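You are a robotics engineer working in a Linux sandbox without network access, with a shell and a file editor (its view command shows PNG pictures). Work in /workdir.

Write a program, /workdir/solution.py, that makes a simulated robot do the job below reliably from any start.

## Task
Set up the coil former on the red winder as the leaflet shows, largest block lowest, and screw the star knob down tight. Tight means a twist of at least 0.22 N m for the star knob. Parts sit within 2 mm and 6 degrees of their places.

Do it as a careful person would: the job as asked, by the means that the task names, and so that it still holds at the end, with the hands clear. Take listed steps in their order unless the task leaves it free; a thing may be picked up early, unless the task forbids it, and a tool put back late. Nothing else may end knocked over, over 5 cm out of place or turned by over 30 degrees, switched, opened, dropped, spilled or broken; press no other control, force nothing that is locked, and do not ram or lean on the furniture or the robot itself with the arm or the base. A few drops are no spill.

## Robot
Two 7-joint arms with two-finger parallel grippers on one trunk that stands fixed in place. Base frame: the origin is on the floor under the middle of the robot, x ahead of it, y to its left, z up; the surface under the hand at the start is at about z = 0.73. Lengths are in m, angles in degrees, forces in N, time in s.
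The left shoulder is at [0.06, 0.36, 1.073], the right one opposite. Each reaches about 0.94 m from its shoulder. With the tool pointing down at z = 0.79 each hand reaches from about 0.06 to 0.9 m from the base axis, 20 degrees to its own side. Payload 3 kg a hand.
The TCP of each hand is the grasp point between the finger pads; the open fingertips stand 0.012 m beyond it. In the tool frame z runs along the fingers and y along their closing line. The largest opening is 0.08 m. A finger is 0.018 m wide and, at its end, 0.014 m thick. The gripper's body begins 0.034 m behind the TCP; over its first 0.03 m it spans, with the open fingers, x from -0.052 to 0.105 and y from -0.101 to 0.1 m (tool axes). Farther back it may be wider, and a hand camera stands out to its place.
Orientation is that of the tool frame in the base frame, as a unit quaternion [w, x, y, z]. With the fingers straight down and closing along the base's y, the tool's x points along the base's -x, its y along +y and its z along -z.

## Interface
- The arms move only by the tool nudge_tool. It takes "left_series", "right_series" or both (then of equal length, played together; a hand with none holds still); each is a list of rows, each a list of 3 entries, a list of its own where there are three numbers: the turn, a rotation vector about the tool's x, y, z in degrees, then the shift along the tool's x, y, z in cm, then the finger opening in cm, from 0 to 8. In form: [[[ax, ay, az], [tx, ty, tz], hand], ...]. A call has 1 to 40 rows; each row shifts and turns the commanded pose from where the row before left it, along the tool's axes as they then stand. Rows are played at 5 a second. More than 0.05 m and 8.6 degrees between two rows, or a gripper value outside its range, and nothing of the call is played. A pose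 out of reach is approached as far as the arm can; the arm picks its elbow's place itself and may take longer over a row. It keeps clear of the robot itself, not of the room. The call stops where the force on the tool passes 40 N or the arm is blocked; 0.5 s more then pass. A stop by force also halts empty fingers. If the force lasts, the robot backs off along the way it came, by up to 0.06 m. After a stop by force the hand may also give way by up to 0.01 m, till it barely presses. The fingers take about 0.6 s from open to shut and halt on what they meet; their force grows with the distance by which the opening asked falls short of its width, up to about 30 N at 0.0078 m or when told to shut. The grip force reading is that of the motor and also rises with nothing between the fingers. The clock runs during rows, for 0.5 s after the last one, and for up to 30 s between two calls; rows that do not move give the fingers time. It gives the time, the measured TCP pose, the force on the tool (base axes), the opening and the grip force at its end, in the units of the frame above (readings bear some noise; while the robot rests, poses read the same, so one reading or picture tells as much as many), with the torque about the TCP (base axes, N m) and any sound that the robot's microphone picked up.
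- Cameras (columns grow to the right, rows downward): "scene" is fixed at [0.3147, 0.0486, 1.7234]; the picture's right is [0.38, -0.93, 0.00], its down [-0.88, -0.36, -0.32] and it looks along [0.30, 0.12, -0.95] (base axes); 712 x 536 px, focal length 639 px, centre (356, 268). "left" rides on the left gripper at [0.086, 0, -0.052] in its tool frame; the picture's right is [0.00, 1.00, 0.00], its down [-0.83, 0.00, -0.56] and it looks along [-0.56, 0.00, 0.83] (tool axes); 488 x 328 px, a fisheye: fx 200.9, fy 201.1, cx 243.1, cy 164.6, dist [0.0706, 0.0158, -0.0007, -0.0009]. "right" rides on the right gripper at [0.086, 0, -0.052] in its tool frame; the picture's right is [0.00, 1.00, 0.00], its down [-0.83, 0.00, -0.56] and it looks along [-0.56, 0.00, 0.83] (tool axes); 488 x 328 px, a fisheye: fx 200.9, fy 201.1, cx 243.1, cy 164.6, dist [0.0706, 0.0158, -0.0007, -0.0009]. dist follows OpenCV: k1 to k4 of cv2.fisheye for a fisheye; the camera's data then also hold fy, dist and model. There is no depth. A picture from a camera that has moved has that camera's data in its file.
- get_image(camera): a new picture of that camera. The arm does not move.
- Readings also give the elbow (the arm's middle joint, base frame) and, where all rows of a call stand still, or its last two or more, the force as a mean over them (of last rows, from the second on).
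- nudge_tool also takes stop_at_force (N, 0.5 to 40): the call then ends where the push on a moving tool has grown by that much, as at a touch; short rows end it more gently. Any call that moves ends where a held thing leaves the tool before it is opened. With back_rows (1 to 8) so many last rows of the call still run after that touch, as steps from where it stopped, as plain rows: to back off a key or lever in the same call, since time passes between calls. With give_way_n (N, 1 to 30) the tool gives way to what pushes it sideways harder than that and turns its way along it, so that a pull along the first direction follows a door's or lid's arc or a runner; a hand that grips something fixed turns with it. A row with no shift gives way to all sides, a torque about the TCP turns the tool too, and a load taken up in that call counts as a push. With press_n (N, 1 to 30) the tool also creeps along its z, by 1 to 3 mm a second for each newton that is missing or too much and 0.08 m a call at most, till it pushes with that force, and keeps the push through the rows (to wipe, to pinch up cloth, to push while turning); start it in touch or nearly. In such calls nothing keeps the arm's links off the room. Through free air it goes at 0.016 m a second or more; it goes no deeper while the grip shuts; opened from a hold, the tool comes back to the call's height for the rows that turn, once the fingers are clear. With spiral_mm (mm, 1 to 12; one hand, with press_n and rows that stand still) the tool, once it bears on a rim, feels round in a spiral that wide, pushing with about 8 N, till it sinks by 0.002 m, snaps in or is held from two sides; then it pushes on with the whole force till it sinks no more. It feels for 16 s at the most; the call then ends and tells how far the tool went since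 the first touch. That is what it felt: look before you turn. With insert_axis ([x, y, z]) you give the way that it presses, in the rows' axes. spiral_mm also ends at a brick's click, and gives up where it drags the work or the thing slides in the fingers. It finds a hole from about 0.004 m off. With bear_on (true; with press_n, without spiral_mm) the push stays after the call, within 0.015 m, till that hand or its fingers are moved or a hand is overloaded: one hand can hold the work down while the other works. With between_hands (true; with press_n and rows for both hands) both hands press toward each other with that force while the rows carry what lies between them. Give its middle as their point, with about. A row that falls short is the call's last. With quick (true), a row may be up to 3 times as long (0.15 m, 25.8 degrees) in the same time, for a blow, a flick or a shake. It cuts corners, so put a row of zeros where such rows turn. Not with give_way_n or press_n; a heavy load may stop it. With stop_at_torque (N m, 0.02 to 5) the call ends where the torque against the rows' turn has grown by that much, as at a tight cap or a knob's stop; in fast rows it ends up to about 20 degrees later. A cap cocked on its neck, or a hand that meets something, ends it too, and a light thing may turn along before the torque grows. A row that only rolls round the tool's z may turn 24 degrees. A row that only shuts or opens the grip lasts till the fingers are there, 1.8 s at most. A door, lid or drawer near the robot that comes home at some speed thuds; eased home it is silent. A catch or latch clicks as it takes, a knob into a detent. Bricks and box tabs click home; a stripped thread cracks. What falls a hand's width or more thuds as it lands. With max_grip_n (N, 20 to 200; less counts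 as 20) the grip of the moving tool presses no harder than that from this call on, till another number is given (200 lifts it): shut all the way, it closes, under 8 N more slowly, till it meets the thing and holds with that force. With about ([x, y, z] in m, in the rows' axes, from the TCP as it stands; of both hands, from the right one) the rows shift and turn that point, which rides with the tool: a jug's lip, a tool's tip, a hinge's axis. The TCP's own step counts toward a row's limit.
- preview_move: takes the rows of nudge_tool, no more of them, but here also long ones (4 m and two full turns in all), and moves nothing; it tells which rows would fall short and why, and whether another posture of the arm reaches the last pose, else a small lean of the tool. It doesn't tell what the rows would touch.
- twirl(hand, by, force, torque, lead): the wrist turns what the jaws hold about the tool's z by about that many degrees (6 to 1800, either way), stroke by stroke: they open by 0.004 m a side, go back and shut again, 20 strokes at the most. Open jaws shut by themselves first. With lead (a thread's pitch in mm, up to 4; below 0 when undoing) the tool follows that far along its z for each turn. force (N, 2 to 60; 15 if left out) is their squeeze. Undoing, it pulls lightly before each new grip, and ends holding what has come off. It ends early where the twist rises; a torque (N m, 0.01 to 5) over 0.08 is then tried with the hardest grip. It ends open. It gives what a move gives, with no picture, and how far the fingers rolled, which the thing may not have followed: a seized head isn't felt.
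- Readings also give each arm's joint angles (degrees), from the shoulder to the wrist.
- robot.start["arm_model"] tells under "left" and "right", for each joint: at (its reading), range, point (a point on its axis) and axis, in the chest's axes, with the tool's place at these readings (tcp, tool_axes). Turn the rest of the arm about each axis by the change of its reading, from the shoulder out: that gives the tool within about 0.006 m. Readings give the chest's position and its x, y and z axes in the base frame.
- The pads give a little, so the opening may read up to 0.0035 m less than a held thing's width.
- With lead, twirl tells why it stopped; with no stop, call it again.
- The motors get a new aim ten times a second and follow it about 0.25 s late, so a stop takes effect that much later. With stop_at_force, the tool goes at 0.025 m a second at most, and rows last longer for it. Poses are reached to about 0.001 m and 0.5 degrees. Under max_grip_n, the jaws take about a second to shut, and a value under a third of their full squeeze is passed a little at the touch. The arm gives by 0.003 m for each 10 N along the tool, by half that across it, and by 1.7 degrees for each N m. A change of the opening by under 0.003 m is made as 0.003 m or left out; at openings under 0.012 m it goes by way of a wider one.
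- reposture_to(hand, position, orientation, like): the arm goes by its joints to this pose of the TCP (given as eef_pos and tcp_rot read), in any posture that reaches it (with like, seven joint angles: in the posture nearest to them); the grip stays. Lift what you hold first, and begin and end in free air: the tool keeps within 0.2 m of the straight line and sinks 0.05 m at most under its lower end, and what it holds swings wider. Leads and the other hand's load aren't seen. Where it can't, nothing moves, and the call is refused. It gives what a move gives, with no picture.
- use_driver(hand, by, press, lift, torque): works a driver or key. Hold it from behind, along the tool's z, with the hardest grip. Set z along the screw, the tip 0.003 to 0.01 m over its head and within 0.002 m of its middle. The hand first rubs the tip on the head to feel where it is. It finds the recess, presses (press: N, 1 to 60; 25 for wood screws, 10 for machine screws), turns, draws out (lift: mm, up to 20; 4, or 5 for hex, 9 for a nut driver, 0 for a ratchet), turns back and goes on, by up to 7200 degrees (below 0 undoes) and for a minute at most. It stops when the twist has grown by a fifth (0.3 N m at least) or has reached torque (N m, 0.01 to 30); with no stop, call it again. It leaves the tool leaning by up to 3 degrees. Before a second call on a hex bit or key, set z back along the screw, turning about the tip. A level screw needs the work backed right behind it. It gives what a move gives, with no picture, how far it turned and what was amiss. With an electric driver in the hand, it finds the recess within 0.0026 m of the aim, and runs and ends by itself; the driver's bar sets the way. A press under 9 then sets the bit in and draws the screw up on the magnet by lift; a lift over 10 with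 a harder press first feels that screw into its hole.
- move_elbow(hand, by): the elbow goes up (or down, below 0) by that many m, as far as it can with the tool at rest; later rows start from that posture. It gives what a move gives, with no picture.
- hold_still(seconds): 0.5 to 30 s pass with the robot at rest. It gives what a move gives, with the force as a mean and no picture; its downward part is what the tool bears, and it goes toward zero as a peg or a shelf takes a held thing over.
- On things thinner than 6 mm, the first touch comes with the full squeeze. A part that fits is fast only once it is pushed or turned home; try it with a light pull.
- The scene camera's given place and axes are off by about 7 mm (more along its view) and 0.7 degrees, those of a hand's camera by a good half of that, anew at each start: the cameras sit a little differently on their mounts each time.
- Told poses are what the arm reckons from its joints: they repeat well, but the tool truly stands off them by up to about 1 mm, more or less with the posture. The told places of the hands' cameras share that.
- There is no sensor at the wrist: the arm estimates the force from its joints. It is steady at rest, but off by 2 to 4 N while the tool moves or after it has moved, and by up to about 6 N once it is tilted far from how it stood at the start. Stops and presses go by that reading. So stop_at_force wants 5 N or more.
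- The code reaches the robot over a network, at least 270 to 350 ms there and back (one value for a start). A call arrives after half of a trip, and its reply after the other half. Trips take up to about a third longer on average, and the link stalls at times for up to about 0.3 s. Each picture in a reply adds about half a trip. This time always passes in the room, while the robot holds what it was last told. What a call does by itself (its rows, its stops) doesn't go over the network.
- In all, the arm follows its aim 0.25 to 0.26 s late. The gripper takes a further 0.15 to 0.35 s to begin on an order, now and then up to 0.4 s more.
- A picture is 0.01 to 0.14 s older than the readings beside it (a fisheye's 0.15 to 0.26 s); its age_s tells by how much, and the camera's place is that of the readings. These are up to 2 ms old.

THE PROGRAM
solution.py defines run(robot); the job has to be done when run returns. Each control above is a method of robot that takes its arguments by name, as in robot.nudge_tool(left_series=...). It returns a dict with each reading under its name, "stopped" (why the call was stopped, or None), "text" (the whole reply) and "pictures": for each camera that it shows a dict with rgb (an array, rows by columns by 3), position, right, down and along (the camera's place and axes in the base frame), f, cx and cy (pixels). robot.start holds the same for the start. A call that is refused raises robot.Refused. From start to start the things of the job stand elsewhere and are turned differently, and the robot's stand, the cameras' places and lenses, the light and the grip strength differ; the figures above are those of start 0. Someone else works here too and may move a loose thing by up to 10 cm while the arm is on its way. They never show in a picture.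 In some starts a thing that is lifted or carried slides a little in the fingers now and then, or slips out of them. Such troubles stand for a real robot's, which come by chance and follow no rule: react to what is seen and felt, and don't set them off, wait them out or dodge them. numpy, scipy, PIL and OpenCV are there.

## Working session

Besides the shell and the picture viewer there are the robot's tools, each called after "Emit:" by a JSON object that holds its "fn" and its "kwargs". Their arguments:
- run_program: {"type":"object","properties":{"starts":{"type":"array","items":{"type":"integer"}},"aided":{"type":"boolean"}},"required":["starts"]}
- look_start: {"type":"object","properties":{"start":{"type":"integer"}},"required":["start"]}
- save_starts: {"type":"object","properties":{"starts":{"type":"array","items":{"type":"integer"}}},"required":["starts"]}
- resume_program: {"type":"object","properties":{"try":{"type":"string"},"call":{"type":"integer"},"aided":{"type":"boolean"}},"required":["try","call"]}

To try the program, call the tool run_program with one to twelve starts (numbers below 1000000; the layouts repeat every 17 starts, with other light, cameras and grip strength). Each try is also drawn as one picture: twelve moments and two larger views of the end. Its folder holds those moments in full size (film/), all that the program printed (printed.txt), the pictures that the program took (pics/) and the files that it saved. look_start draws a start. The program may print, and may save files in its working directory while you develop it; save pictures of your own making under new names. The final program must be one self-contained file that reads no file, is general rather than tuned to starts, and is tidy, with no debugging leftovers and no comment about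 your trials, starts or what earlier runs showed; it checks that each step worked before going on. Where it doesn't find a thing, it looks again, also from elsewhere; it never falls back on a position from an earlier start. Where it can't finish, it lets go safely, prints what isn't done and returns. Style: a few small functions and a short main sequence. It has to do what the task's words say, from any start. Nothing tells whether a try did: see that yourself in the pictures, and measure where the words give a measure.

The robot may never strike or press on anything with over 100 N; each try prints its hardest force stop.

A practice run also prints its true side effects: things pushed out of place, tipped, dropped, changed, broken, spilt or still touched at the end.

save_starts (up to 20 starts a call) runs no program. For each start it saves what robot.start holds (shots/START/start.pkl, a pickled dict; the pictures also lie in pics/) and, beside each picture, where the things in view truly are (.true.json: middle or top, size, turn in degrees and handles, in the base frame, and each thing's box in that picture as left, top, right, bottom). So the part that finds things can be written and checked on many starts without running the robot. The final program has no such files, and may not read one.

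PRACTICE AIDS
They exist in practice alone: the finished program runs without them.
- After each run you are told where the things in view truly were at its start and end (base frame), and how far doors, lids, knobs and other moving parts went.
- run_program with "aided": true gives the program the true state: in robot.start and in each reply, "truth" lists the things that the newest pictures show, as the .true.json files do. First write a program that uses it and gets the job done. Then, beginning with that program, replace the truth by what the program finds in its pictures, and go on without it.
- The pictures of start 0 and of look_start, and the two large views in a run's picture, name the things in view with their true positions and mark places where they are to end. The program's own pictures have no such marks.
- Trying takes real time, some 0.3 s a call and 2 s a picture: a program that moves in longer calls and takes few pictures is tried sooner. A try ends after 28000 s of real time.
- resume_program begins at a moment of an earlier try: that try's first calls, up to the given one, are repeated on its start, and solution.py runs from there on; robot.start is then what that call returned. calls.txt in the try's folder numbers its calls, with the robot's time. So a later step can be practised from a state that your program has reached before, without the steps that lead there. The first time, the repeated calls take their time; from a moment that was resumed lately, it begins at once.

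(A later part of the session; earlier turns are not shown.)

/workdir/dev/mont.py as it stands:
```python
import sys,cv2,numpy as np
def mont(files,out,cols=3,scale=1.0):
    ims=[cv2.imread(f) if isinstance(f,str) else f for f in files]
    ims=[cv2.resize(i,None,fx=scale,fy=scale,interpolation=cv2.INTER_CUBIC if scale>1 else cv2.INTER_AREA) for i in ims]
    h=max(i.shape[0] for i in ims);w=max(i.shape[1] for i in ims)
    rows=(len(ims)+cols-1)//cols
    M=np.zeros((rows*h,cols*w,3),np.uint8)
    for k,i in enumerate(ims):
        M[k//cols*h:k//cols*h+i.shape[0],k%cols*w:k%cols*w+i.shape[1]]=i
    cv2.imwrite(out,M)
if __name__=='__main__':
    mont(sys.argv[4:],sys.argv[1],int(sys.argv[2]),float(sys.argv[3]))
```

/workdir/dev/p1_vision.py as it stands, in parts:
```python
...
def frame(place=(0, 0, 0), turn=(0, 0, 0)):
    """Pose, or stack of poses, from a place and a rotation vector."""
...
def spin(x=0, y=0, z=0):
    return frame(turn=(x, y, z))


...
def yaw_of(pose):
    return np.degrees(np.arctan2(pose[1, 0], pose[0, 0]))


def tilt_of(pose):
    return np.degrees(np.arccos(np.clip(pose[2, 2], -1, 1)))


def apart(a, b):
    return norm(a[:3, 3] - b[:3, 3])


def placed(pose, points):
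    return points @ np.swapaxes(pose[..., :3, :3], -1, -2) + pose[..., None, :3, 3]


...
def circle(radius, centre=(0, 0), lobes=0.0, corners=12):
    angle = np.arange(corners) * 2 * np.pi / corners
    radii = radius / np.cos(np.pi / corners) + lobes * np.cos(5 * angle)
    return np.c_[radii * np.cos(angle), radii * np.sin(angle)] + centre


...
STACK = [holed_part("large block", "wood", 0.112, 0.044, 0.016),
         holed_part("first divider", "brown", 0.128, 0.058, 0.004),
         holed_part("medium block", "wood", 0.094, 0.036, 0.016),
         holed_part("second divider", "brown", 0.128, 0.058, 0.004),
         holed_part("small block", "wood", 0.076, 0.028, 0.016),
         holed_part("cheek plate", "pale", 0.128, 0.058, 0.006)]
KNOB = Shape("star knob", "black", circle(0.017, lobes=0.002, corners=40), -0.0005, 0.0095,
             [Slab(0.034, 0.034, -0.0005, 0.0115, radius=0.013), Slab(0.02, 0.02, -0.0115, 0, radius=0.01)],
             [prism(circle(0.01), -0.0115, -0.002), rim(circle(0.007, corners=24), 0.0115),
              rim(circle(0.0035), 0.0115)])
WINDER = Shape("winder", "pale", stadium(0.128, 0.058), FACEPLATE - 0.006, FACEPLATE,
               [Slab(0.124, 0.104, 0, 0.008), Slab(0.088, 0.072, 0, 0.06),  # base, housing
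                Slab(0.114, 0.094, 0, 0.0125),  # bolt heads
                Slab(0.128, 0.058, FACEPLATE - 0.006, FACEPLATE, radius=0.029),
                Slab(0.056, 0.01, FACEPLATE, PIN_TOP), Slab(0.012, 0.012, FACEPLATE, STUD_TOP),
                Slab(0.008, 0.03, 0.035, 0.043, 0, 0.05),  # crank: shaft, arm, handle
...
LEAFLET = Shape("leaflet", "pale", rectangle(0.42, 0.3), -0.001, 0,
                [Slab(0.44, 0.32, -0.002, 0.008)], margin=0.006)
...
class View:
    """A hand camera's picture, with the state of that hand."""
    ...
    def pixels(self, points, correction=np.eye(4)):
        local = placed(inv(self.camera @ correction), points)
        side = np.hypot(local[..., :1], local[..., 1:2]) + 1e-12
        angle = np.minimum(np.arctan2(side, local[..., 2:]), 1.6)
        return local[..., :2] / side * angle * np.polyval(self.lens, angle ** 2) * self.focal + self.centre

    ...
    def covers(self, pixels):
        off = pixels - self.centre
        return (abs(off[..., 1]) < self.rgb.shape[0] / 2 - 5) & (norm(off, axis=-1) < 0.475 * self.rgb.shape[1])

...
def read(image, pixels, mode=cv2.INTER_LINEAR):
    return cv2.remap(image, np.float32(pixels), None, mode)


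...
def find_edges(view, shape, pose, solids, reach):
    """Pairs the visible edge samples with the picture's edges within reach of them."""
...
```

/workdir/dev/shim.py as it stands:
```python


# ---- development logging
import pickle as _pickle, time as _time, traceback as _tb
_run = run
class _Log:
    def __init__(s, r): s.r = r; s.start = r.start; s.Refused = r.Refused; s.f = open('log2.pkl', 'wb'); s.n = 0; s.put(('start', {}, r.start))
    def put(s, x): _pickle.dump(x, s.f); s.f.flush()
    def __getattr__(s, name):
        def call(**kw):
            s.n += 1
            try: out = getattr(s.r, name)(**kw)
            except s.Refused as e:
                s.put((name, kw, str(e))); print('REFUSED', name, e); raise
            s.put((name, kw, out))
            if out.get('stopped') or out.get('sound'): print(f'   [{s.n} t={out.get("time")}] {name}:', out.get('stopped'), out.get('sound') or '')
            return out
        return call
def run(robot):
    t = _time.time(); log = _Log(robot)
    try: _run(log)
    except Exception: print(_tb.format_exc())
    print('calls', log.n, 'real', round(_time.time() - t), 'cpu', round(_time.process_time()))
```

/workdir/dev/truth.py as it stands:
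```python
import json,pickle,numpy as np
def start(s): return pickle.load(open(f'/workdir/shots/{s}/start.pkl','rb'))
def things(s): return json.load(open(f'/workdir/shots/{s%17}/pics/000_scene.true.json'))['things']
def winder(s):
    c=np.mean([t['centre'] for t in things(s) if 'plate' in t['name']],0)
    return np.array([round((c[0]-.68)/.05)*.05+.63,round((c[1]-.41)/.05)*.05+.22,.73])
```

Emit:
{"fn": "run_program", "kwargs": {"starts": [17,18,19,20,21,22,23,24,25], "aided": true}}

```text
start 17: the program ran to its end; ended at 59 s after 37 calls; force stops 0; side effects: none; picture: runs/011_start17/film.png
truly, at the start (base frame, m): large former block middle [0.525, 0.168, 0.738], turned 59.0 degrees; divider plate middle [0.585, 0.407, 0.746], turned -93.0 degrees; medium former block middle [0.611, -0.022, 0.738], turned 86.0 degrees; divider plate middle [0.68, 0.41, 0.746], turned -90.0 degrees; small former block middle [0.768, 0.176, 0.738], turned 43.0 degrees; cheek plate middle [0.77, 0.41, 0.747], turned -90.0 degrees; star knob middle [0.691, -0.051, 0.741], turned 172.0 degrees
truly, at the end (base frame, m): large former block middle [0.525, 0.168, 0.738], turned 59.0 degrees; divider plate middle [0.585, 0.407, 0.746], turned -93.0 degrees; medium former block middle [0.611, -0.022, 0.738], turned 86.0 degrees; divider plate middle [0.68, 0.41, 0.746], turned -90.0 degrees; small former block middle [0.768, 0.176, 0.738], turned 43.0 degrees; cheek plate middle [0.77, 0.41, 0.747], turned -90.0 degrees; star knob middle [0.691, -0.051, 0.741], turned 172.0 degrees; leaflet middle [0.95, 0.16, 0.863], turned -86.0 degrees
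True
True [0.4999 0.3501 0.9996]
True [0.5    0.0993 1.0007]
True [ 0.4799 -0.0999  0.9996]
True [0.7199 0.2507 1.0488]
[0.63 0.22 0.73] [('large former block', 0.53), ('divider plate', 0.58), ('medium former block', 0.61), ('divider plate', 0.68), ('small former block', 0.77), ('cheek plate', 0.77), ('star knob', 0.69), ('leaflet', 0.95)]
True True [   0.63     0.22     0.93  -170.016    0.      -0.   ] [-15.3, 19.4, 30.2, 118.1, -13.5, 45.7, -147.0]
True True [  0.63    0.22    0.92  -90.162  -0.324  -0.   ] [-4.0, 18.7, 18.3, 118.6, -8.0, 43.9, -71.0]
True True [  0.631   0.22    0.931 -89.621  25.419   0.164] [9.1, 22.0, 11.8, 110.3, -32.0, 62.1, -50.4]
True True [  0.63    0.22    0.93   -0.204 -15.174   0.204] [10.9, 12.9, 2.9, 129.7, -10.1, 22.8, 22.2]
True True [ 0.63   0.22   0.93   0.343 24.958  0.041] [6.8, 30.2, 6.3, 94.8, 2.4, 79.6, 12.2]
True True [ 6.2900e-01  2.2000e-01  9.2900e-01  6.9796e+01 -6.6000e-02 -9.4000e-02] [18.0, 16.8, -4.4, 118.5, 1.7, 44.8, 82.4]
divider plate True
cheek plate True
divider plate True
small former block True
large former block True
leaflet True
medium former block True
star knob True
calls 37 real 47 cpu 1

start 18: the program ran to its end; ended at 58 s after 37 calls; force stops 0; side effects: none; picture: runs/011_start18/film.png
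truly, at the start (base frame, m): large former block middle [0.754, 0.227, 0.738], turned 101.0 degrees; divider plate middle [0.59, 0.41, 0.746], turned -90.0 degrees; medium former block middle [0.748, 0.022, 0.738], turned -100.0 degrees; divider plate middle [0.685, 0.414, 0.746], turned -86.0 degrees; small former block middle [0.559, 0.235, 0.738], turned 103.0 degrees; cheek plate middle [0.764, 0.419, 0.747], turned -91.0 degrees; star knob middle [0.58, 0.14, 0.741], turned -30.0 degrees
truly, at the end (base frame, m): large former block middle [0.754, 0.227, 0.738], turned 101.0 degrees; divider plate middle [0.59, 0.41, 0.746], turned -90.0 degrees; medium former block middle [0.748, 0.022, 0.738], turned -100.0 degrees; divider plate middle [0.685, 0.414, 0.746], turned -86.0 degrees; small former block middle [0.559, 0.235, 0.738], turned 103.0 degrees; cheek plate middle [0.764, 0.419, 0.747], turned -91.0 degrees; star knob middle [0.58, 0.14, 0.741], turned -30.0 degrees; leaflet middle [0.941, 0.149, 0.863], turned -85.0 degrees
True
True [0.5    0.3498 0.9999]
True [0.5    0.1004 0.9999]
True [ 0.4791 -0.0998  1.0004]
True [0.7199 0.2506 1.0484]
[0.63 0.22 0.73] [('large former block', 0.75), ('divider plate', 0.59), ('medium former block', 0.75), ('divider plate', 0.69), ('small former block', 0.56), ('cheek plate', 0.76), ('star knob', 0.58), ('leaflet', 0.94)]
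True True [ 6.30000e-01  2.20000e-01  9.30000e-01 -1.69901e+02  3.32000e-01
 -1.44000e-01] [-17.1, 19.4, 32.0, 118.5, -14.4, 45.4, -146.3]
True True [ 6.3000e-01  2.1900e-01  9.2000e-01 -8.9919e+01 -8.1000e-02  2.4300e-01] [-5.4, 18.9, 19.8, 118.5, -8.8, 44.2, -70.1]
True True [ 6.3100e-01  2.2000e-01  9.3000e-01 -9.0068e+01  2.4908e+01 -6.8000e-02] [7.5, 21.9, 13.4, 110.6, -32.6, 61.6, -50.5]
True True [  0.63    0.22    0.93   -0.047 -15.06   -0.353] [9.8, 12.9, 4.0, 129.4, -11.5, 23.6, 23.5]
True True [ 0.63   0.22   0.93  -0.425 24.957  0.329] [5.6, 30.2, 7.7, 94.8, 1.8, 79.5, 12.1]
True True [ 0.63   0.22   0.93  70.304  0.243 -0.451] [16.7, 17.0, -3.1, 118.1, 1.4, 45.4, 83.1]
cheek plate True
divider plate True
divider plate True
small former block True
large former block True
leaflet True
star knob True
medium former block True
calls 37 real 41 cpu 1

start 19: the program ran to its end; ended at 55 s after 37 calls; force stops 0; side effects: none; picture: runs/011_start19/film.png
truly, at the start (base frame, m): large former block middle [0.781, -0.113, 0.738], turned 81.0 degrees; divider plate middle [0.64, 0.26, 0.746], turned -90.0 degrees; medium former block middle [0.764, 0.009, 0.738], turned 85.0 degrees; divider plate middle [0.722, 0.259, 0.746], turned -90.0 degrees; small former block middle [0.467, -0.159, 0.738], turned 142.0 degrees; cheek plate middle [0.82, 0.26, 0.747], turned -90.0 degrees; star knob middle [0.616, 0.005, 0.741], turned 31.0 degrees
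truly, at the end (base frame, m): large former block middle [0.781, -0.113, 0.738], turned 81.0 degrees; divider plate middle [0.64, 0.26, 0.746], turned -90.0 degrees; medium former block middle [0.764, 0.009, 0.738], turned 85.0 degrees; divider plate middle [0.722, 0.259, 0.746], turned -90.0 degrees; small former block middle [0.467, -0.159, 0.738], turned 142.0 degrees; cheek plate middle [0.82, 0.26, 0.747], turned -90.0 degrees; star knob middle [0.616, 0.005, 0.741], turned 31.0 degrees
True
True [0.5002 0.35   0.9998]
True [0.4997 0.0994 0.9999]
True [ 0.4799 -0.0998  0.9998]
True [0.7201 0.2509 1.0513]
[0.68 0.07 0.73] [('large former block', 0.78), ('divider plate', 0.64), ('medium former block', 0.76), ('divider plate', 0.72), ('small former block', 0.47), ('cheek plate', 0.82), ('star knob', 0.62), ('leaflet', 1.0)]
True True [ 6.80000e-01  6.80000e-02  9.31000e-01 -1.69902e+02  1.24000e-01
  1.04000e-01] [0.1, 36.3, 30.4, 93.1, -21.2, 56.5, -132.4]
True True [ 6.8000e-01  7.0000e-02  9.2000e-01 -8.9838e+01 -5.6700e-01  8.2000e-02] [10.8, 34.1, 16.8, 94.2, -11.1, 53.3, -58.5]
True True [ 6.8000e-01  7.0000e-02  9.3100e-01 -9.0039e+01  2.5005e+01  1.7500e-01] [24.4, 40.7, 8.5, 79.1, -27.4, 76.4, -48.1]
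True True [  0.68    0.07    0.93   -0.118 -15.288  -0.016] [28.9, 26.9, -3.4, 107.1, -9.5, 32.6, 33.4]
True True [ 0.68   0.07   0.93  -0.096 24.958 -0.096] [19.7, 50.2, 4.3, 60.7, 6.1, 92.3, 22.1]
True True [ 6.810e-01  7.000e-02  9.300e-01  7.005e+01 -1.320e-01 -1.880e-01] [34.0, 32.7, -10.7, 93.6, 7.0, 54.6, 91.0]
divider plate True
cheek plate True
divider plate True
leaflet True
medium former block True
star knob True
large former block True
small former block True
calls 37 real 43 cpu 1

start 20: the program ran to its end; ended at 57 s after 37 calls; force stops 0; side effects: none; picture: runs/011_start20/film.png
truly, at the start (base frame, m): large former block middle [0.63, 0.104, 0.738], turned -8.0 degrees; divider plate middle [0.69, 0.41, 0.746], turned -90.0 degrees; medium former block middle [0.861, 0.101, 0.738], turned 24.0 degrees; divider plate middle [0.785, 0.407, 0.746], turned -91.0 degrees; small former block middle [0.529, -0.01, 0.738], turned -64.0 degrees; cheek plate middle [0.874, 0.411, 0.747], turned -93.0 degrees; star knob middle [0.622, 0.196, 0.741], turned 120.0 degrees
truly, at the end (base frame, m): large former block middle [0.63, 0.104, 0.738], turned -8.0 degrees; divider plate middle [0.69, 0.41, 0.746], turned -90.0 degrees; medium former block middle [0.861, 0.101, 0.738], turned 24.0 degrees; divider plate middle [0.785, 0.407, 0.746], turned -91.0 degrees; small former block middle [0.529, -0.01, 0.738], turned -64.0 degrees; cheek plate middle [0.874, 0.411, 0.747], turned -93.0 degrees; star knob middle [0.622, 0.196, 0.741], turned 120.0 degrees
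True
True [0.5004 0.3497 0.9999]
True [0.4993 0.1012 1.    ]
True [ 0.4801 -0.1006  0.9998]
True [0.7203 0.2501 1.048 ]
[0.73 0.22 0.73] [('large former block', 0.63), ('divider plate', 0.69), ('medium former block', 0.86), ('divider plate', 0.79), ('small former block', 0.53), ('cheek plate', 0.87), ('star knob', 0.62), ('leaflet', 1.07)]
True True [ 7.30000e-01  2.19000e-01  9.30000e-01 -1.70244e+02 -3.43000e-01
  2.90000e-02] [-13.9, 36.6, 31.2, 93.1, -21.6, 56.8, -145.9]
True True [  0.73    0.22    0.92  -89.676  -0.     -0.162] [-2.7, 34.0, 17.1, 94.3, -11.8, 53.4, -71.0]
True True [  0.731   0.22    0.93  -90.126  25.145   0.194] [11.4, 37.4, 7.9, 85.4, -30.8, 69.1, -57.8]
True True [  0.73    0.22    0.93   -0.071 -15.174   0.337] [12.8, 26.5, -0.8, 108.1, -5.0, 30.5, 16.0]
True True [ 0.73   0.22   0.929  0.329 24.957 -0.425] [9.0, 52.4, 2.7, 56.7, 2.3, 95.5, 11.1]
True True [7.3000e-01 2.2000e-01 9.3100e-01 6.9796e+01 1.6000e-01 2.8000e-02] [20.7, 32.5, -10.6, 93.9, 7.2, 54.3, 77.3]
cheek plate True
divider plate True
divider plate True
leaflet True
star knob True
large former block True
medium former block True
small former block True
calls 37 real 46 cpu 1

start 21: the program ran to its end; ended at 59 s after 37 calls; force stops 0; side effects: none; picture: runs/011_start21/film.png
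truly, at the start (base frame, m): large former block middle [0.564, 0.251, 0.738], turned 38.0 degrees; divider plate middle [0.64, 0.41, 0.746], turned -90.0 degrees; medium former block middle [0.66, 0.06, 0.738], turned 14.0 degrees; divider plate middle [0.721, 0.416, 0.746], turned -89.0 degrees; small former block middle [0.756, -0.136, 0.738], turned 70.0 degrees; cheek plate middle [0.82, 0.418, 0.747], turned -76.0 degrees; star knob middle [0.794, 0.084, 0.741], turned -160.0 degrees
truly, at the end (base frame, m): large former block middle [0.564, 0.251, 0.738], turned 38.0 degrees; divider plate middle [0.64, 0.41, 0.746], turned -90.0 degrees; medium former block middle [0.66, 0.06, 0.738], turned 14.0 degrees; divider plate middle [0.721, 0.416, 0.746], turned -89.0 degrees; small former block middle [0.756, -0.136, 0.738], turned 70.0 degrees; cheek plate middle [0.82, 0.418, 0.747], turned -76.0 degrees; star knob middle [0.794, 0.084, 0.741], turned -160.0 degrees
True
True [0.4996 0.3495 1.0001]
True [0.5007 0.0999 1.0002]
True [ 0.4812 -0.1003  1.0004]
True [0.7202 0.2509 1.0487]
[0.68 0.22 0.73] [('large former block', 0.56), ('divider plate', 0.64), ('medium former block', 0.66), ('divider plate', 0.72), ('small former block', 0.76), ('cheek plate', 0.82), ('star knob', 0.79), ('leaflet', 1.01)]
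True True [ 6.80000e-01  2.19000e-01  9.30000e-01 -1.69787e+02  8.40000e-02
 -3.53000e-01] [-18.5, 28.5, 34.4, 106.6, -20.0, 50.8, -144.3]
True True [ 6.8000e-01  2.2000e-01  9.2000e-01 -8.9676e+01  8.2000e-02  4.0500e-01] [-6.0, 26.6, 20.4, 106.9, -11.9, 49.0, -69.4]
True True [  0.68    0.219   0.93  -90.009  25.145  -0.33 ] [8.1, 29.2, 12.4, 99.3, -33.2, 65.0, -53.0]
True True [  0.679   0.22    0.93   -0.306 -14.933   0.306] [9.7, 19.5, 3.2, 119.3, -8.7, 26.8, 19.5]
True True [ 0.68   0.22   0.93   0.37  24.958 -0.082] [6.5, 39.5, 6.4, 79.2, 1.2, 85.9, 12.3]
True True [ 0.68   0.22   0.93  70.049 -0.103 -0.347] [18.5, 24.3, -6.2, 106.8, 3.2, 49.3, 80.7]
cheek plate True
divider plate True
divider plate True
large former block True
leaflet True
star knob True
medium former block True
small former block True
calls 37 real 47 cpu 1

start 22: the program ran to its end; ended at 56 s after 37 calls; force stops 0; side effects: none; picture: runs/011_start22/film.png
truly, at the start (base frame, m): large former block middle [0.675, -0.056, 0.738], turned -107.0 degrees; divider plate middle [0.59, 0.31, 0.746], turned -90.0 degrees; medium former block middle [0.502, 0.076, 0.738], turned 2.0 degrees; divider plate middle [0.686, 0.312, 0.746], turned -88.0 degrees; small former block middle [0.657, -0.21, 0.738], turned 116.0 degrees; cheek plate middle [0.77, 0.31, 0.747], turned -90.0 degrees; star knob middle [0.747, 0.083, 0.742], turned -71.0 degrees
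truly, at the end (base frame, m): large former block middle [0.675, -0.056, 0.738], turned -107.0 degrees; divider plate middle [0.59, 0.31, 0.746], turned -90.0 degrees; medium former block middle [0.502, 0.076, 0.738], turned 2.0 degrees; divider plate middle [0.686, 0.312, 0.746], turned -88.0 degrees; small former block middle [0.657, -0.21, 0.738], turned 116.0 degrees; cheek plate middle [0.77, 0.31, 0.747], turned -90.0 degrees; star knob middle [0.747, 0.083, 0.742], turned -71.0 degrees; leaflet middle [0.917, 0.09, 0.863], turned -88.0 degrees
True
True [0.5    0.3502 1.0001]
True [0.4999 0.0992 1.0001]
True [ 0.4801 -0.1     0.9998]
True [0.7198 0.2506 1.0496]
[0.63 0.12 0.73] [('large former block', 0.68), ('divider plate', 0.59), ('medium former block', 0.5), ('divider plate', 0.69), ('small former block', 0.66), ('cheek plate', 0.77), ('star knob', 0.75), ('leaflet', 0.92)]
True True [ 6.30000e-01  1.20000e-01  9.29000e-01 -1.69789e+02  3.93000e-01
  5.40000e-01] [-7.1, 25.2, 32.3, 110.7, -18.4, 49.0, -134.8]
True True [  0.63    0.12    0.921 -89.838  -0.324   0.   ] [4.3, 23.6, 19.6, 111.4, -10.2, 46.6, -60.4]
True True [ 6.3000e-01  1.2000e-01  9.3000e-01 -9.0155e+01  2.5084e+01 -4.8000e-02] [17.7, 28.6, 12.7, 99.6, -30.0, 68.6, -45.5]
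True True [  0.631   0.12    0.93    0.031 -14.818   0.235] [21.8, 17.5, 1.3, 122.0, -13.0, 27.4, 33.8]
True True [ 0.63   0.12   0.93  -0.096 25.07  -0.096] [14.5, 35.4, 7.3, 86.4, 4.5, 82.0, 19.7]
True True [ 6.3000e-01  1.2000e-01  9.3000e-01  7.0209e+01 -6.6000e-02 -9.4000e-02] [28.1, 21.6, -5.5, 111.2, 2.7, 47.5, 91.3]
divider plate True
divider plate True
cheek plate True
leaflet True
star knob True
medium former block True
large former block True
small former block True
calls 37 real 45 cpu 1

start 23: the program ran to its end; ended at 57 s after 37 calls; force stops 0; side effects: none; picture: runs/011_start23/film.png
truly, at the start (base frame, m): large former block middle [0.735, -0.005, 0.738], turned 108.0 degrees; divider plate middle [0.59, 0.21, 0.746], turned -90.0 degrees; medium former block middle [0.46, 0.07, 0.738], turned 42.0 degrees; divider plate middle [0.68, 0.21, 0.746], turned -90.0 degrees; small former block middle [0.543, -0.136, 0.738], turned 32.0 degrees; cheek plate middle [0.771, 0.217, 0.747], turned -91.0 degrees; star knob middle [0.755, 0.111, 0.741], turned 108.0 degrees
truly, at the end (base frame, m): large former block middle [0.735, -0.005, 0.738], turned 108.0 degrees; divider plate middle [0.59, 0.21, 0.746], turned -90.0 degrees; medium former block middle [0.46, 0.07, 0.738], turned 42.0 degrees; divider plate middle [0.68, 0.21, 0.746], turned -90.0 degrees; small former block middle [0.543, -0.136, 0.738], turned 32.0 degrees; cheek plate middle [0.771, 0.217, 0.747], turned -91.0 degrees; star knob middle [0.755, 0.111, 0.741], turned 108.0 degrees; leaflet middle [0.962, -0.02, 0.863], turned -90.0 degrees
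True
True [0.4997 0.3502 1.0001]
True [0.5006 0.0994 1.    ]
True [ 0.4805 -0.1004  0.9998]
True [0.7195 0.251  1.0515]
[0.63 0.02 0.73] [('large former block', 0.73), ('divider plate', 0.59), ('medium former block', 0.46), ('divider plate', 0.68), ('small former block', 0.54), ('cheek plate', 0.77), ('star knob', 0.76), ('leaflet', 0.96)]
True True [ 6.31000e-01  1.90000e-02  9.31000e-01 -1.69902e+02 -1.44000e-01
 -3.32000e-01] [2.1, 33.3, 33.2, 98.9, -21.5, 54.1, -126.2]
True True [ 6.3000e-01  2.0000e-02  9.2000e-01 -8.9838e+01 -8.1000e-02 -2.4300e-01] [13.9, 30.9, 19.2, 100.0, -12.6, 51.0, -51.3]
True True [ 6.3100e-01  2.0000e-02  9.3100e-01 -8.9552e+01  2.5240e+01 -5.1500e-01] [27.4, 38.2, 11.7, 83.3, -27.9, 77.0, -41.4]
True True [  0.63    0.02    0.929  -0.25  -14.591  -0.148] [32.7, 24.3, -1.1, 110.8, -13.2, 33.1, 41.8]
True True [ 6.300e-01  2.000e-02  9.300e-01 -2.460e-01  2.471e+01  5.400e-02] [22.4, 43.6, 7.4, 72.8, 6.5, 85.8, 26.7]
True True [ 6.300e-01  2.000e-02  9.300e-01  7.005e+01  2.810e-01 -1.970e-01] [37.4, 28.9, -7.7, 99.6, 5.2, 51.9, 97.7]
cheek plate True
divider plate True
divider plate True
star knob True
medium former block True
large former block True
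leaflet True
small former block True
calls 37 real 45 cpu 1

start 24: the program ran to its end; ended at 56 s after 37 calls; force stops 0; side effects: none; picture: runs/011_start24/film.png
truly, at the start (base frame, m): large former block middle [0.779, 0.272, 0.738], turned -171.0 degrees; divider plate middle [0.59, 0.46, 0.746], turned -90.0 degrees; medium former block middle [0.677, 0.134, 0.738], turned 39.0 degrees; divider plate middle [0.68, 0.46, 0.746], turned -90.0 degrees; small former block middle [0.774, 0.022, 0.738], turned -65.0 degrees; cheek plate middle [0.764, 0.469, 0.747], turned -90.0 degrees; star knob middle [0.646, 0.024, 0.741], turned -68.0 degrees
truly, at the end (base frame, m): large former block middle [0.779, 0.272, 0.738], turned -171.0 degrees; divider plate middle [0.59, 0.46, 0.746], turned -90.0 degrees; medium former block middle [0.677, 0.134, 0.738], turned 39.0 degrees; divider plate middle [0.68, 0.46, 0.746], turned -90.0 degrees; small former block middle [0.774, 0.022, 0.738], turned -65.0 degrees; cheek plate middle [0.764, 0.469, 0.747], turned -90.0 degrees; star knob middle [0.646, 0.024, 0.741], turned -68.0 degrees; leaflet middle [0.964, 0.224, 0.863], turned -92.0 degrees
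True
True [0.4998 0.3497 0.9994]
True [0.4993 0.1002 1.0001]
True [ 0.4798 -0.0999  1.    ]
True [0.7217 0.2494 1.05  ]
[0.63 0.27 0.73] [('large former block', 0.78), ('divider plate', 0.59), ('medium former block', 0.68), ('divider plate', 0.68), ('small former block', 0.77), ('cheek plate', 0.76), ('star knob', 0.65), ('leaflet', 0.96)]
True True [   0.631    0.27     0.93  -169.787    0.312   -0.373] [-20.1, 17.6, 29.8, 120.7, -12.1, 44.1, -152.6]
True True [ 6.2900e-01  2.7000e-01  9.2000e-01 -9.0162e+01  8.1000e-02 -8.1000e-02] [-8.9, 17.0, 18.2, 121.1, -7.7, 42.9, -76.0]
True True [ 6.3000e-01  2.7000e-01  9.3000e-01 -8.9825e+01  2.5163e+01 -3.9000e-02] [4.0, 19.5, 11.9, 114.5, -33.6, 58.5, -53.5]
True True [  0.631   0.27    0.93   -0.205 -14.705   0.205] [4.5, 11.6, 4.3, 131.5, -7.4, 22.5, 14.9]
True True [6.3000e-01 2.6900e-01 9.2900e-01 4.6600e-01 2.4958e+01 1.4000e-02] [2.6, 28.6, 6.2, 97.3, 0.8, 78.8, 8.7]
True True [ 0.63   0.27   0.93  69.89  -0.188  0.131] [12.6, 15.2, -3.7, 120.9, 1.2, 43.7, 78.1]
cheek plate True
divider plate True
divider plate True
large former block True
leaflet True
medium former block True
star knob True
small former block True
calls 37 real 45 cpu 1

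start 25: the program ran to its end; ended at 57 s after 37 calls; force stops 0; side effects: none; picture: runs/011_start25/film.png
truly, at the start (base frame, m): large former block middle [0.586, 0.342, 0.738], turned 33.0 degrees; divider plate middle [0.69, 0.46, 0.746], turned -90.0 degrees; medium former block middle [0.648, -0.014, 0.738], turned 15.0 degrees; divider plate middle [0.78, 0.453, 0.746], turned -86.0 degrees; small former block middle [0.673, 0.111, 0.738], turned -142.0 degrees; cheek plate middle [0.877, 0.468, 0.747], turned -89.0 degrees; star knob middle [0.569, 0.231, 0.741], turned -166.0 degrees
truly, at the end (base frame, m): large former block middle [0.586, 0.342, 0.738], turned 33.0 degrees; divider plate middle [0.69, 0.46, 0.746], turned -90.0 degrees; medium former block middle [0.648, -0.014, 0.738], turned 15.0 degrees; divider plate middle [0.78, 0.453, 0.746], turned -86.0 degrees; small former block middle [0.673, 0.111, 0.738], turned -142.0 degrees; cheek plate middle [0.877, 0.468, 0.747], turned -89.0 degrees; star knob middle [0.569, 0.231, 0.741], turned -166.0 degrees; leaflet middle [1.009, 0.133, 0.863], turned -106.0 degrees
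True
True [0.4997 0.3505 0.9997]
True [0.5005 0.0992 1.0004]
True [ 0.4793 -0.0997  0.9994]
True [0.7206 0.2514 1.0479]
[0.73 0.27 0.73] [('large former block', 0.59), ('divider plate', 0.69), ('medium former block', 0.65), ('divider plate', 0.78), ('small former block', 0.67), ('cheek plate', 0.88), ('star knob', 0.57), ('leaflet', 1.01)]
True True [ 7.3000e-01  2.7000e-01  9.3000e-01 -1.7013e+02 -3.5200e-01 -8.5000e-02] [-16.4, 34.1, 28.4, 95.7, -18.7, 55.2, -151.4]
True True [ 7.3000e-01  2.6900e-01  9.2100e-01 -8.9838e+01 -1.0000e-03 -6.4800e-01] [-4.7, 32.0, 14.4, 97.1, -9.8, 51.5, -76.2]
True True [  0.73    0.27    0.93  -90.408  25.083   0.34 ] [9.2, 34.7, 5.2, 90.0, -30.3, 65.3, -61.4]
True True [  0.729   0.27    0.929   0.353 -15.06    0.047] [10.3, 25.3, -2.6, 110.3, -1.9, 29.4, 10.0]
True True [ 0.731  0.27   0.931 -0.151 24.958  0.151] [6.6, 50.0, 0.1, 60.7, 2.8, 94.2, 6.1]
True True [7.300e-01 2.700e-01 9.290e-01 6.989e+01 1.600e-01 2.800e-02] [18.7, 31.4, -12.9, 96.4, 8.5, 53.2, 72.5]
cheek plate True
divider plate True
divider plate True
large former block True
star knob True
leaflet True
small former block True
medium former block True
calls 37 real 45 cpu 1
```

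```bash
cd /workdir && (cat dev/p1_vision.py dev/p2_hand.py dev/collect.py dev/shim.py; echo "print=lambda *a: None") > solution.py
```

```text
(no output)
```

Emit:
{"fn": "run_program", "kwargs": {"starts": [26,27,28,29,30,31,32,33], "aided": true}}

```text
start 26: the program ran to its end; ended at 55 s after 37 calls; force stops 0; side effects: none; picture: runs/012_start26/film.png
truly, at the start (base frame, m): large former block middle [0.611, -0.209, 0.738], turned -77.0 degrees; divider plate middle [0.59, 0.31, 0.746], turned -90.0 degrees; medium former block middle [0.746, 0.057, 0.738], turned 113.0 degrees; divider plate middle [0.689, 0.315, 0.746], turned -91.0 degrees; small former block middle [0.688, -0.061, 0.738], turned 126.0 degrees; cheek plate middle [0.77, 0.31, 0.747], turned -90.0 degrees; star knob middle [0.477, 0.01, 0.741], turned -178.0 degrees
truly, at the end (base frame, m): large former block middle [0.611, -0.209, 0.738], turned -77.0 degrees; divider plate middle [0.59, 0.31, 0.746], turned -90.0 degrees; medium former block middle [0.746, 0.057, 0.738], turned 113.0 degrees; divider plate middle [0.689, 0.315, 0.746], turned -91.0 degrees; small former block middle [0.688, -0.061, 0.738], turned 126.0 degrees; cheek plate middle [0.77, 0.31, 0.747], turned -90.0 degrees; star knob middle [0.477, 0.01, 0.741], turned -178.0 degrees

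start 27: the program ran to its end; ended at 54 s after 37 calls; force stops 0; side effects: none; picture: runs/012_start27/film.png
truly, at the start (base frame, m): large former block middle [0.607, -0.15, 0.738], turned 144.0 degrees; divider plate middle [0.695, 0.414, 0.746], turned -96.0 degrees; medium former block middle [0.771, -0.015, 0.738], turned 68.0 degrees; divider plate middle [0.778, 0.416, 0.746], turned -92.0 degrees; small former block middle [0.726, 0.085, 0.738], turned -142.0 degrees; cheek plate middle [0.865, 0.405, 0.747], turned -92.0 degrees; star knob middle [0.665, -0.043, 0.741], turned -73.0 degrees
truly, at the end (base frame, m): large former block middle [0.607, -0.15, 0.738], turned 144.0 degrees; divider plate middle [0.695, 0.414, 0.746], turned -96.0 degrees; medium former block middle [0.771, -0.015, 0.738], turned 68.0 degrees; divider plate middle [0.778, 0.416, 0.746], turned -92.0 degrees; small former block middle [0.726, 0.085, 0.738], turned -142.0 degrees; cheek plate middle [0.865, 0.405, 0.747], turned -92.0 degrees; star knob middle [0.665, -0.043, 0.741], turned -73.0 degrees

start 28: the program ran to its end; ended at 57 s after 37 calls; force stops 0; side effects: none; picture: runs/012_start28/film.png
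truly, at the start (base frame, m): large former block middle [0.662, -0.031, 0.738], turned -7.0 degrees; divider plate middle [0.64, 0.31, 0.746], turned -90.0 degrees; medium former block middle [0.544, 0.234, 0.738], turned -62.0 degrees; divider plate middle [0.733, 0.314, 0.746], turned -91.0 degrees; small former block middle [0.762, -0.159, 0.738], turned -1.0 degrees; cheek plate middle [0.821, 0.309, 0.747], turned -85.0 degrees; star knob middle [0.799, 0.101, 0.741], turned -92.0 degrees
truly, at the end (base frame, m): large former block middle [0.662, -0.031, 0.738], turned -7.0 degrees; divider plate middle [0.64, 0.31, 0.746], turned -90.0 degrees; medium former block middle [0.544, 0.234, 0.738], turned -62.0 degrees; divider plate middle [0.733, 0.314, 0.746], turned -91.0 degrees; small former block middle [0.762, -0.159, 0.738], turned -1.0 degrees; cheek plate middle [0.821, 0.309, 0.747], turned -85.0 degrees; star knob middle [0.799, 0.101, 0.741], turned -92.0 degrees; leaflet middle [1.009, 0.16, 0.863], turned -91.0 degrees

start 29: the program ran to its end; ended at 57 s after 37 calls; force stops 0; side effects: none; picture: runs/012_start29/film.png
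truly, at the start (base frame, m): large former block middle [0.806, 0.086, 0.738], turned -165.0 degrees; divider plate middle [0.643, 0.37, 0.746], turned -89.0 degrees; medium former block middle [0.586, 0.05, 0.738], turned -51.0 degrees; divider plate middle [0.722, 0.362, 0.746], turned -86.0 degrees; small former block middle [0.538, -0.143, 0.738], turned 37.0 degrees; cheek plate middle [0.813, 0.36, 0.747], turned -87.0 degrees; star knob middle [0.581, 0.154, 0.741], turned -149.0 degrees
truly, at the end (base frame, m): large former block middle [0.806, 0.086, 0.738], turned -165.0 degrees; divider plate middle [0.643, 0.37, 0.746], turned -89.0 degrees; medium former block middle [0.586, 0.05, 0.738], turned -51.0 degrees; divider plate middle [0.722, 0.362, 0.746], turned -86.0 degrees; small former block middle [0.538, -0.143, 0.738], turned 37.0 degrees; cheek plate middle [0.813, 0.36, 0.747], turned -87.0 degrees; star knob middle [0.581, 0.154, 0.741], turned -149.0 degrees

start 30: the program ran to its end; ended at 54 s after 35 calls; force stops 0; side effects: none; picture: runs/012_start30/film.png
truly, at the start (base frame, m): large former block middle [0.495, -0.282, 0.738], turned -56.0 degrees; divider plate middle [0.638, 0.26, 0.746], turned -92.0 degrees; medium former block middle [0.683, -0.034, 0.738], turned -152.0 degrees; divider plate middle [0.723, 0.261, 0.746], turned -91.0 degrees; small former block middle [0.634, -0.175, 0.738], turned -6.0 degrees; cheek plate middle [0.821, 0.256, 0.747], turned -86.0 degrees; star knob middle [0.589, -0.039, 0.741], turned 61.0 degrees
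truly, at the end (base frame, m): large former block middle [0.495, -0.282, 0.738], turned -56.0 degrees; divider plate middle [0.638, 0.26, 0.746], turned -92.0 degrees; medium former block middle [0.683, -0.034, 0.738], turned -152.0 degrees; divider plate middle [0.723, 0.261, 0.746], turned -91.0 degrees; small former block middle [0.634, -0.175, 0.738], turned -6.0 degrees; cheek plate middle [0.821, 0.256, 0.747], turned -86.0 degrees; star knob middle [0.589, -0.039, 0.741], turned 61.0 degrees

start 31: the program ran to its end; ended at 59 s after 37 calls; force stops 0; side effects: none; picture: runs/012_start31/film.png
truly, at the start (base frame, m): large former block middle [0.773, 0.211, 0.738], turned 22.0 degrees; divider plate middle [0.59, 0.368, 0.746], turned -89.0 degrees; medium former block middle [0.713, -0.027, 0.738], turned 133.0 degrees; divider plate middle [0.688, 0.367, 0.746], turned -86.0 degrees; small former block middle [0.442, -0.09, 0.738], turned 116.0 degrees; cheek plate middle [0.772, 0.362, 0.747], turned -89.0 degrees; star knob middle [0.62, 0.009, 0.741], turned -129.0 degrees
truly, at the end (base frame, m): large former block middle [0.773, 0.211, 0.738], turned 22.0 degrees; divider plate middle [0.59, 0.368, 0.746], turned -89.0 degrees; medium former block middle [0.713, -0.027, 0.738], turned 133.0 degrees; divider plate middle [0.688, 0.367, 0.746], turned -86.0 degrees; small former block middle [0.442, -0.09, 0.738], turned 116.0 degrees; cheek plate middle [0.772, 0.362, 0.747], turned -89.0 degrees; star knob middle [0.62, 0.009, 0.741], turned -129.0 degrees

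start 32: the program ran to its end; ended at 57 s after 37 calls; force stops 0; side effects: none; picture: runs/012_start32/film.png
truly, at the start (base frame, m): large former block middle [0.599, 0.049, 0.738], turned -83.0 degrees; divider plate middle [0.594, 0.365, 0.746], turned -89.0 degrees; medium former block middle [0.452, 0.19, 0.738], turned -11.0 degrees; divider plate middle [0.691, 0.363, 0.746], turned -92.0 degrees; small former block middle [0.812, -0.099, 0.738], turned 178.0 degrees; cheek plate middle [0.775, 0.367, 0.747], turned -93.0 degrees; star knob middle [0.701, -0.022, 0.741], turned 0.0 degrees
truly, at the end (base frame, m): large former block middle [0.599, 0.049, 0.738], turned -83.0 degrees; divider plate middle [0.594, 0.365, 0.746], turned -89.0 degrees; medium former block middle [0.452, 0.19, 0.738], turned -11.0 degrees; divider plate middle [0.691, 0.363, 0.746], turned -92.0 degrees; small former block middle [0.812, -0.099, 0.738], turned 178.0 degrees; cheek plate middle [0.775, 0.367, 0.747], turned -93.0 degrees; star knob middle [0.701, -0.022, 0.741], turned 0.0 degrees; leaflet middle [0.943, 0.187, 0.863], turned -94.0 degrees

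start 33: the program ran to its end; ended at 57 s after 37 calls; force stops 0; side effects: none; picture: runs/012_start33/film.png
truly, at the start (base frame, m): large former block middle [0.759, 0.099, 0.738], turned 6.0 degrees; divider plate middle [0.59, 0.31, 0.746], turned -90.0 degrees; medium former block middle [0.599, -0.264, 0.738], turned -90.0 degrees; divider plate middle [0.689, 0.301, 0.746], turned -87.0 degrees; small former block middle [0.511, -0.074, 0.738], turned 125.0 degrees; cheek plate middle [0.77, 0.31, 0.747], turned -90.0 degrees; star knob middle [0.705, -0.078, 0.741], turned -173.0 degrees
truly, at the end (base frame, m): large former block middle [0.759, 0.099, 0.738], turned 6.0 degrees; divider plate middle [0.59, 0.31, 0.746], turned -90.0 degrees; medium former block middle [0.599, -0.264, 0.738], turned -90.0 degrees; divider plate middle [0.689, 0.301, 0.746], turned -87.0 degrees; small former block middle [0.511, -0.074, 0.738], turned 125.0 degrees; cheek plate middle [0.77, 0.31, 0.747], turned -90.0 degrees; star knob middle [0.705, -0.078, 0.741], turned -173.0 degrees
```

```bash
cd /workdir && cat > dev/off.py <<'E'
import sys,pickle,time,glob,os
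sys.path.insert(0,'/workdir/dev')
for f in sorted(glob.glob('/workdir/dev/p[0-9]_*.py')): exec(compile(open(f).read(),f,'exec'))
from truth import start,things,winder
from mont import mont
np.set_printoptions(precision=2,suppress=True,linewidth=170)
def tp(s,h):
    w,x,y,z=s[h+'_tcp_rot'];return frame(s[h+'_eef_pos'],Rotation.from_quat([x,y,z,w]).as_rotvec(degrees=True))
def log(run):
    f=open(glob.glob(f'/workdir/runs/{run}/log2.pkl')[-1],'rb');out=[]
    while True:
        try: out.append(pickle.load(f))
        except EOFError: return out
def load(run,mount=None):
    mount=np.eye(4) if mount is None else mount
    if os.path.exists(f'/workdir/runs/{run}/log.pkl'):
        return [View(r['pictures']['left'],mount,tp(s,'left'),s['left_width']) for s,r in pickle.load(open(f'/workdir/runs/{run}/log.pkl','rb')) if 'left' in r['pictures']]
    out=[]
    for i,(n,kw,r) in enumerate(log(run)):
        if n=='get_image':
            h=kw['camera']
            if h!='scene': out.append(View(r['pictures'][h],mount if h=='left' else np.eye(4),tp(s,h),s[h+'_width']));out[-1].call=i
        elif isinstance(r,dict): s=r
    return out
def true_scene(s):
    """true poses of layout s"""
    T={}
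    for n,kw,r in log(f'01[12]_start{s%17+17}'):
        for t in r.get('truth',[]): T.setdefault((t['name'],t['name'][0]=='d' and t['centre'][0]>winder(s)[0]),t)
    out={WINDER:frame(winder(s),(0,0,-90))}
    for (n,far),t in T.items():
        p=frame(t['centre'],(0,0,t['yaw']))
        if n=='leaflet': out[LEAFLET]=p@spin(x=60)
        else: out[{'la':STACK[0],'di':STACK[3 if far else 1],'me':STACK[2],'sm':STACK[4],'ch':STACK[5],'st':KNOB}[n[:2]]]=p
    return out
COL={'mat':(0,90,0),'pale':(255,255,255),'black':(120,0,120),'red':(0,0,255),'brown':(30,70,140),'wood':(0,220,255)}
def labels(v):
    im=np.zeros(v.rgb.shape,np.uint8)
    for k,c in COL.items(): im[v.masks[k]]=c
    im[v.masks['pale']&v.masks['black']]=(150,150,150)
    return im
def raw(v): return v.rgb[...,::-1].astype(np.uint8)
def draw(v,items,k=2,solids=()):
    im=cv2.resize(raw(v),None,fx=k,fy=k,interpolation=cv2.INTER_CUBIC)
    for sh,p in items:
        if p is None: continue
        l,f,a,w=find_edges(v,sh,p,solids,.0005)
        for u,g,n,ww in zip(v.pixels(placed(p,l)),f,a,w):
            cv2.circle(im,tuple(((u+.5)*k).astype(int)),1 if k>2 else 0,(0,255,0) if abs((u-g)@n)<1.2 and ww>.2 else (255,0,255),-1)
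    return im
def sp(p): return 'None' if p is None else f"{(p[:3,3]*1000).round(1)} yaw {yaw_of(p):.1f} tilt {tilt_of(p):.1f}"
E
cat > dev/t10.py <<'E'
from off import *
ims=[]
for s in range(17,34):
    V=load(f'01[12]_start{s}');T=true_scene(s)
    ims.append(raw(V[1]))
    row=[]
    for sh in [KNOB,STACK[5],STACK[1],STACK[4]]:
        v=min([v for v in V if v.covers(v.pixels(T[sh][None,:3,3]))[0]],key=lambda v:apart(v.tool,T[sh]))
        u=v.pixels(T[sh][None,:3,3])[0]
        r=24 if sh is KNOB else 60
        row.append(cv2.resize(cv2.getRectSubPix(raw(v),(2*r,2*r),tuple(u)),(122,122),interpolation=cv2.INTER_CUBIC))
    ims[-1]=np.vstack([ims[-1][:260],np.hstack(row)])
mont(ims[:16],'/workdir/dev/m1.png',4,1)
E
cd dev && python3 t10.py
```

```text
(no output)
```

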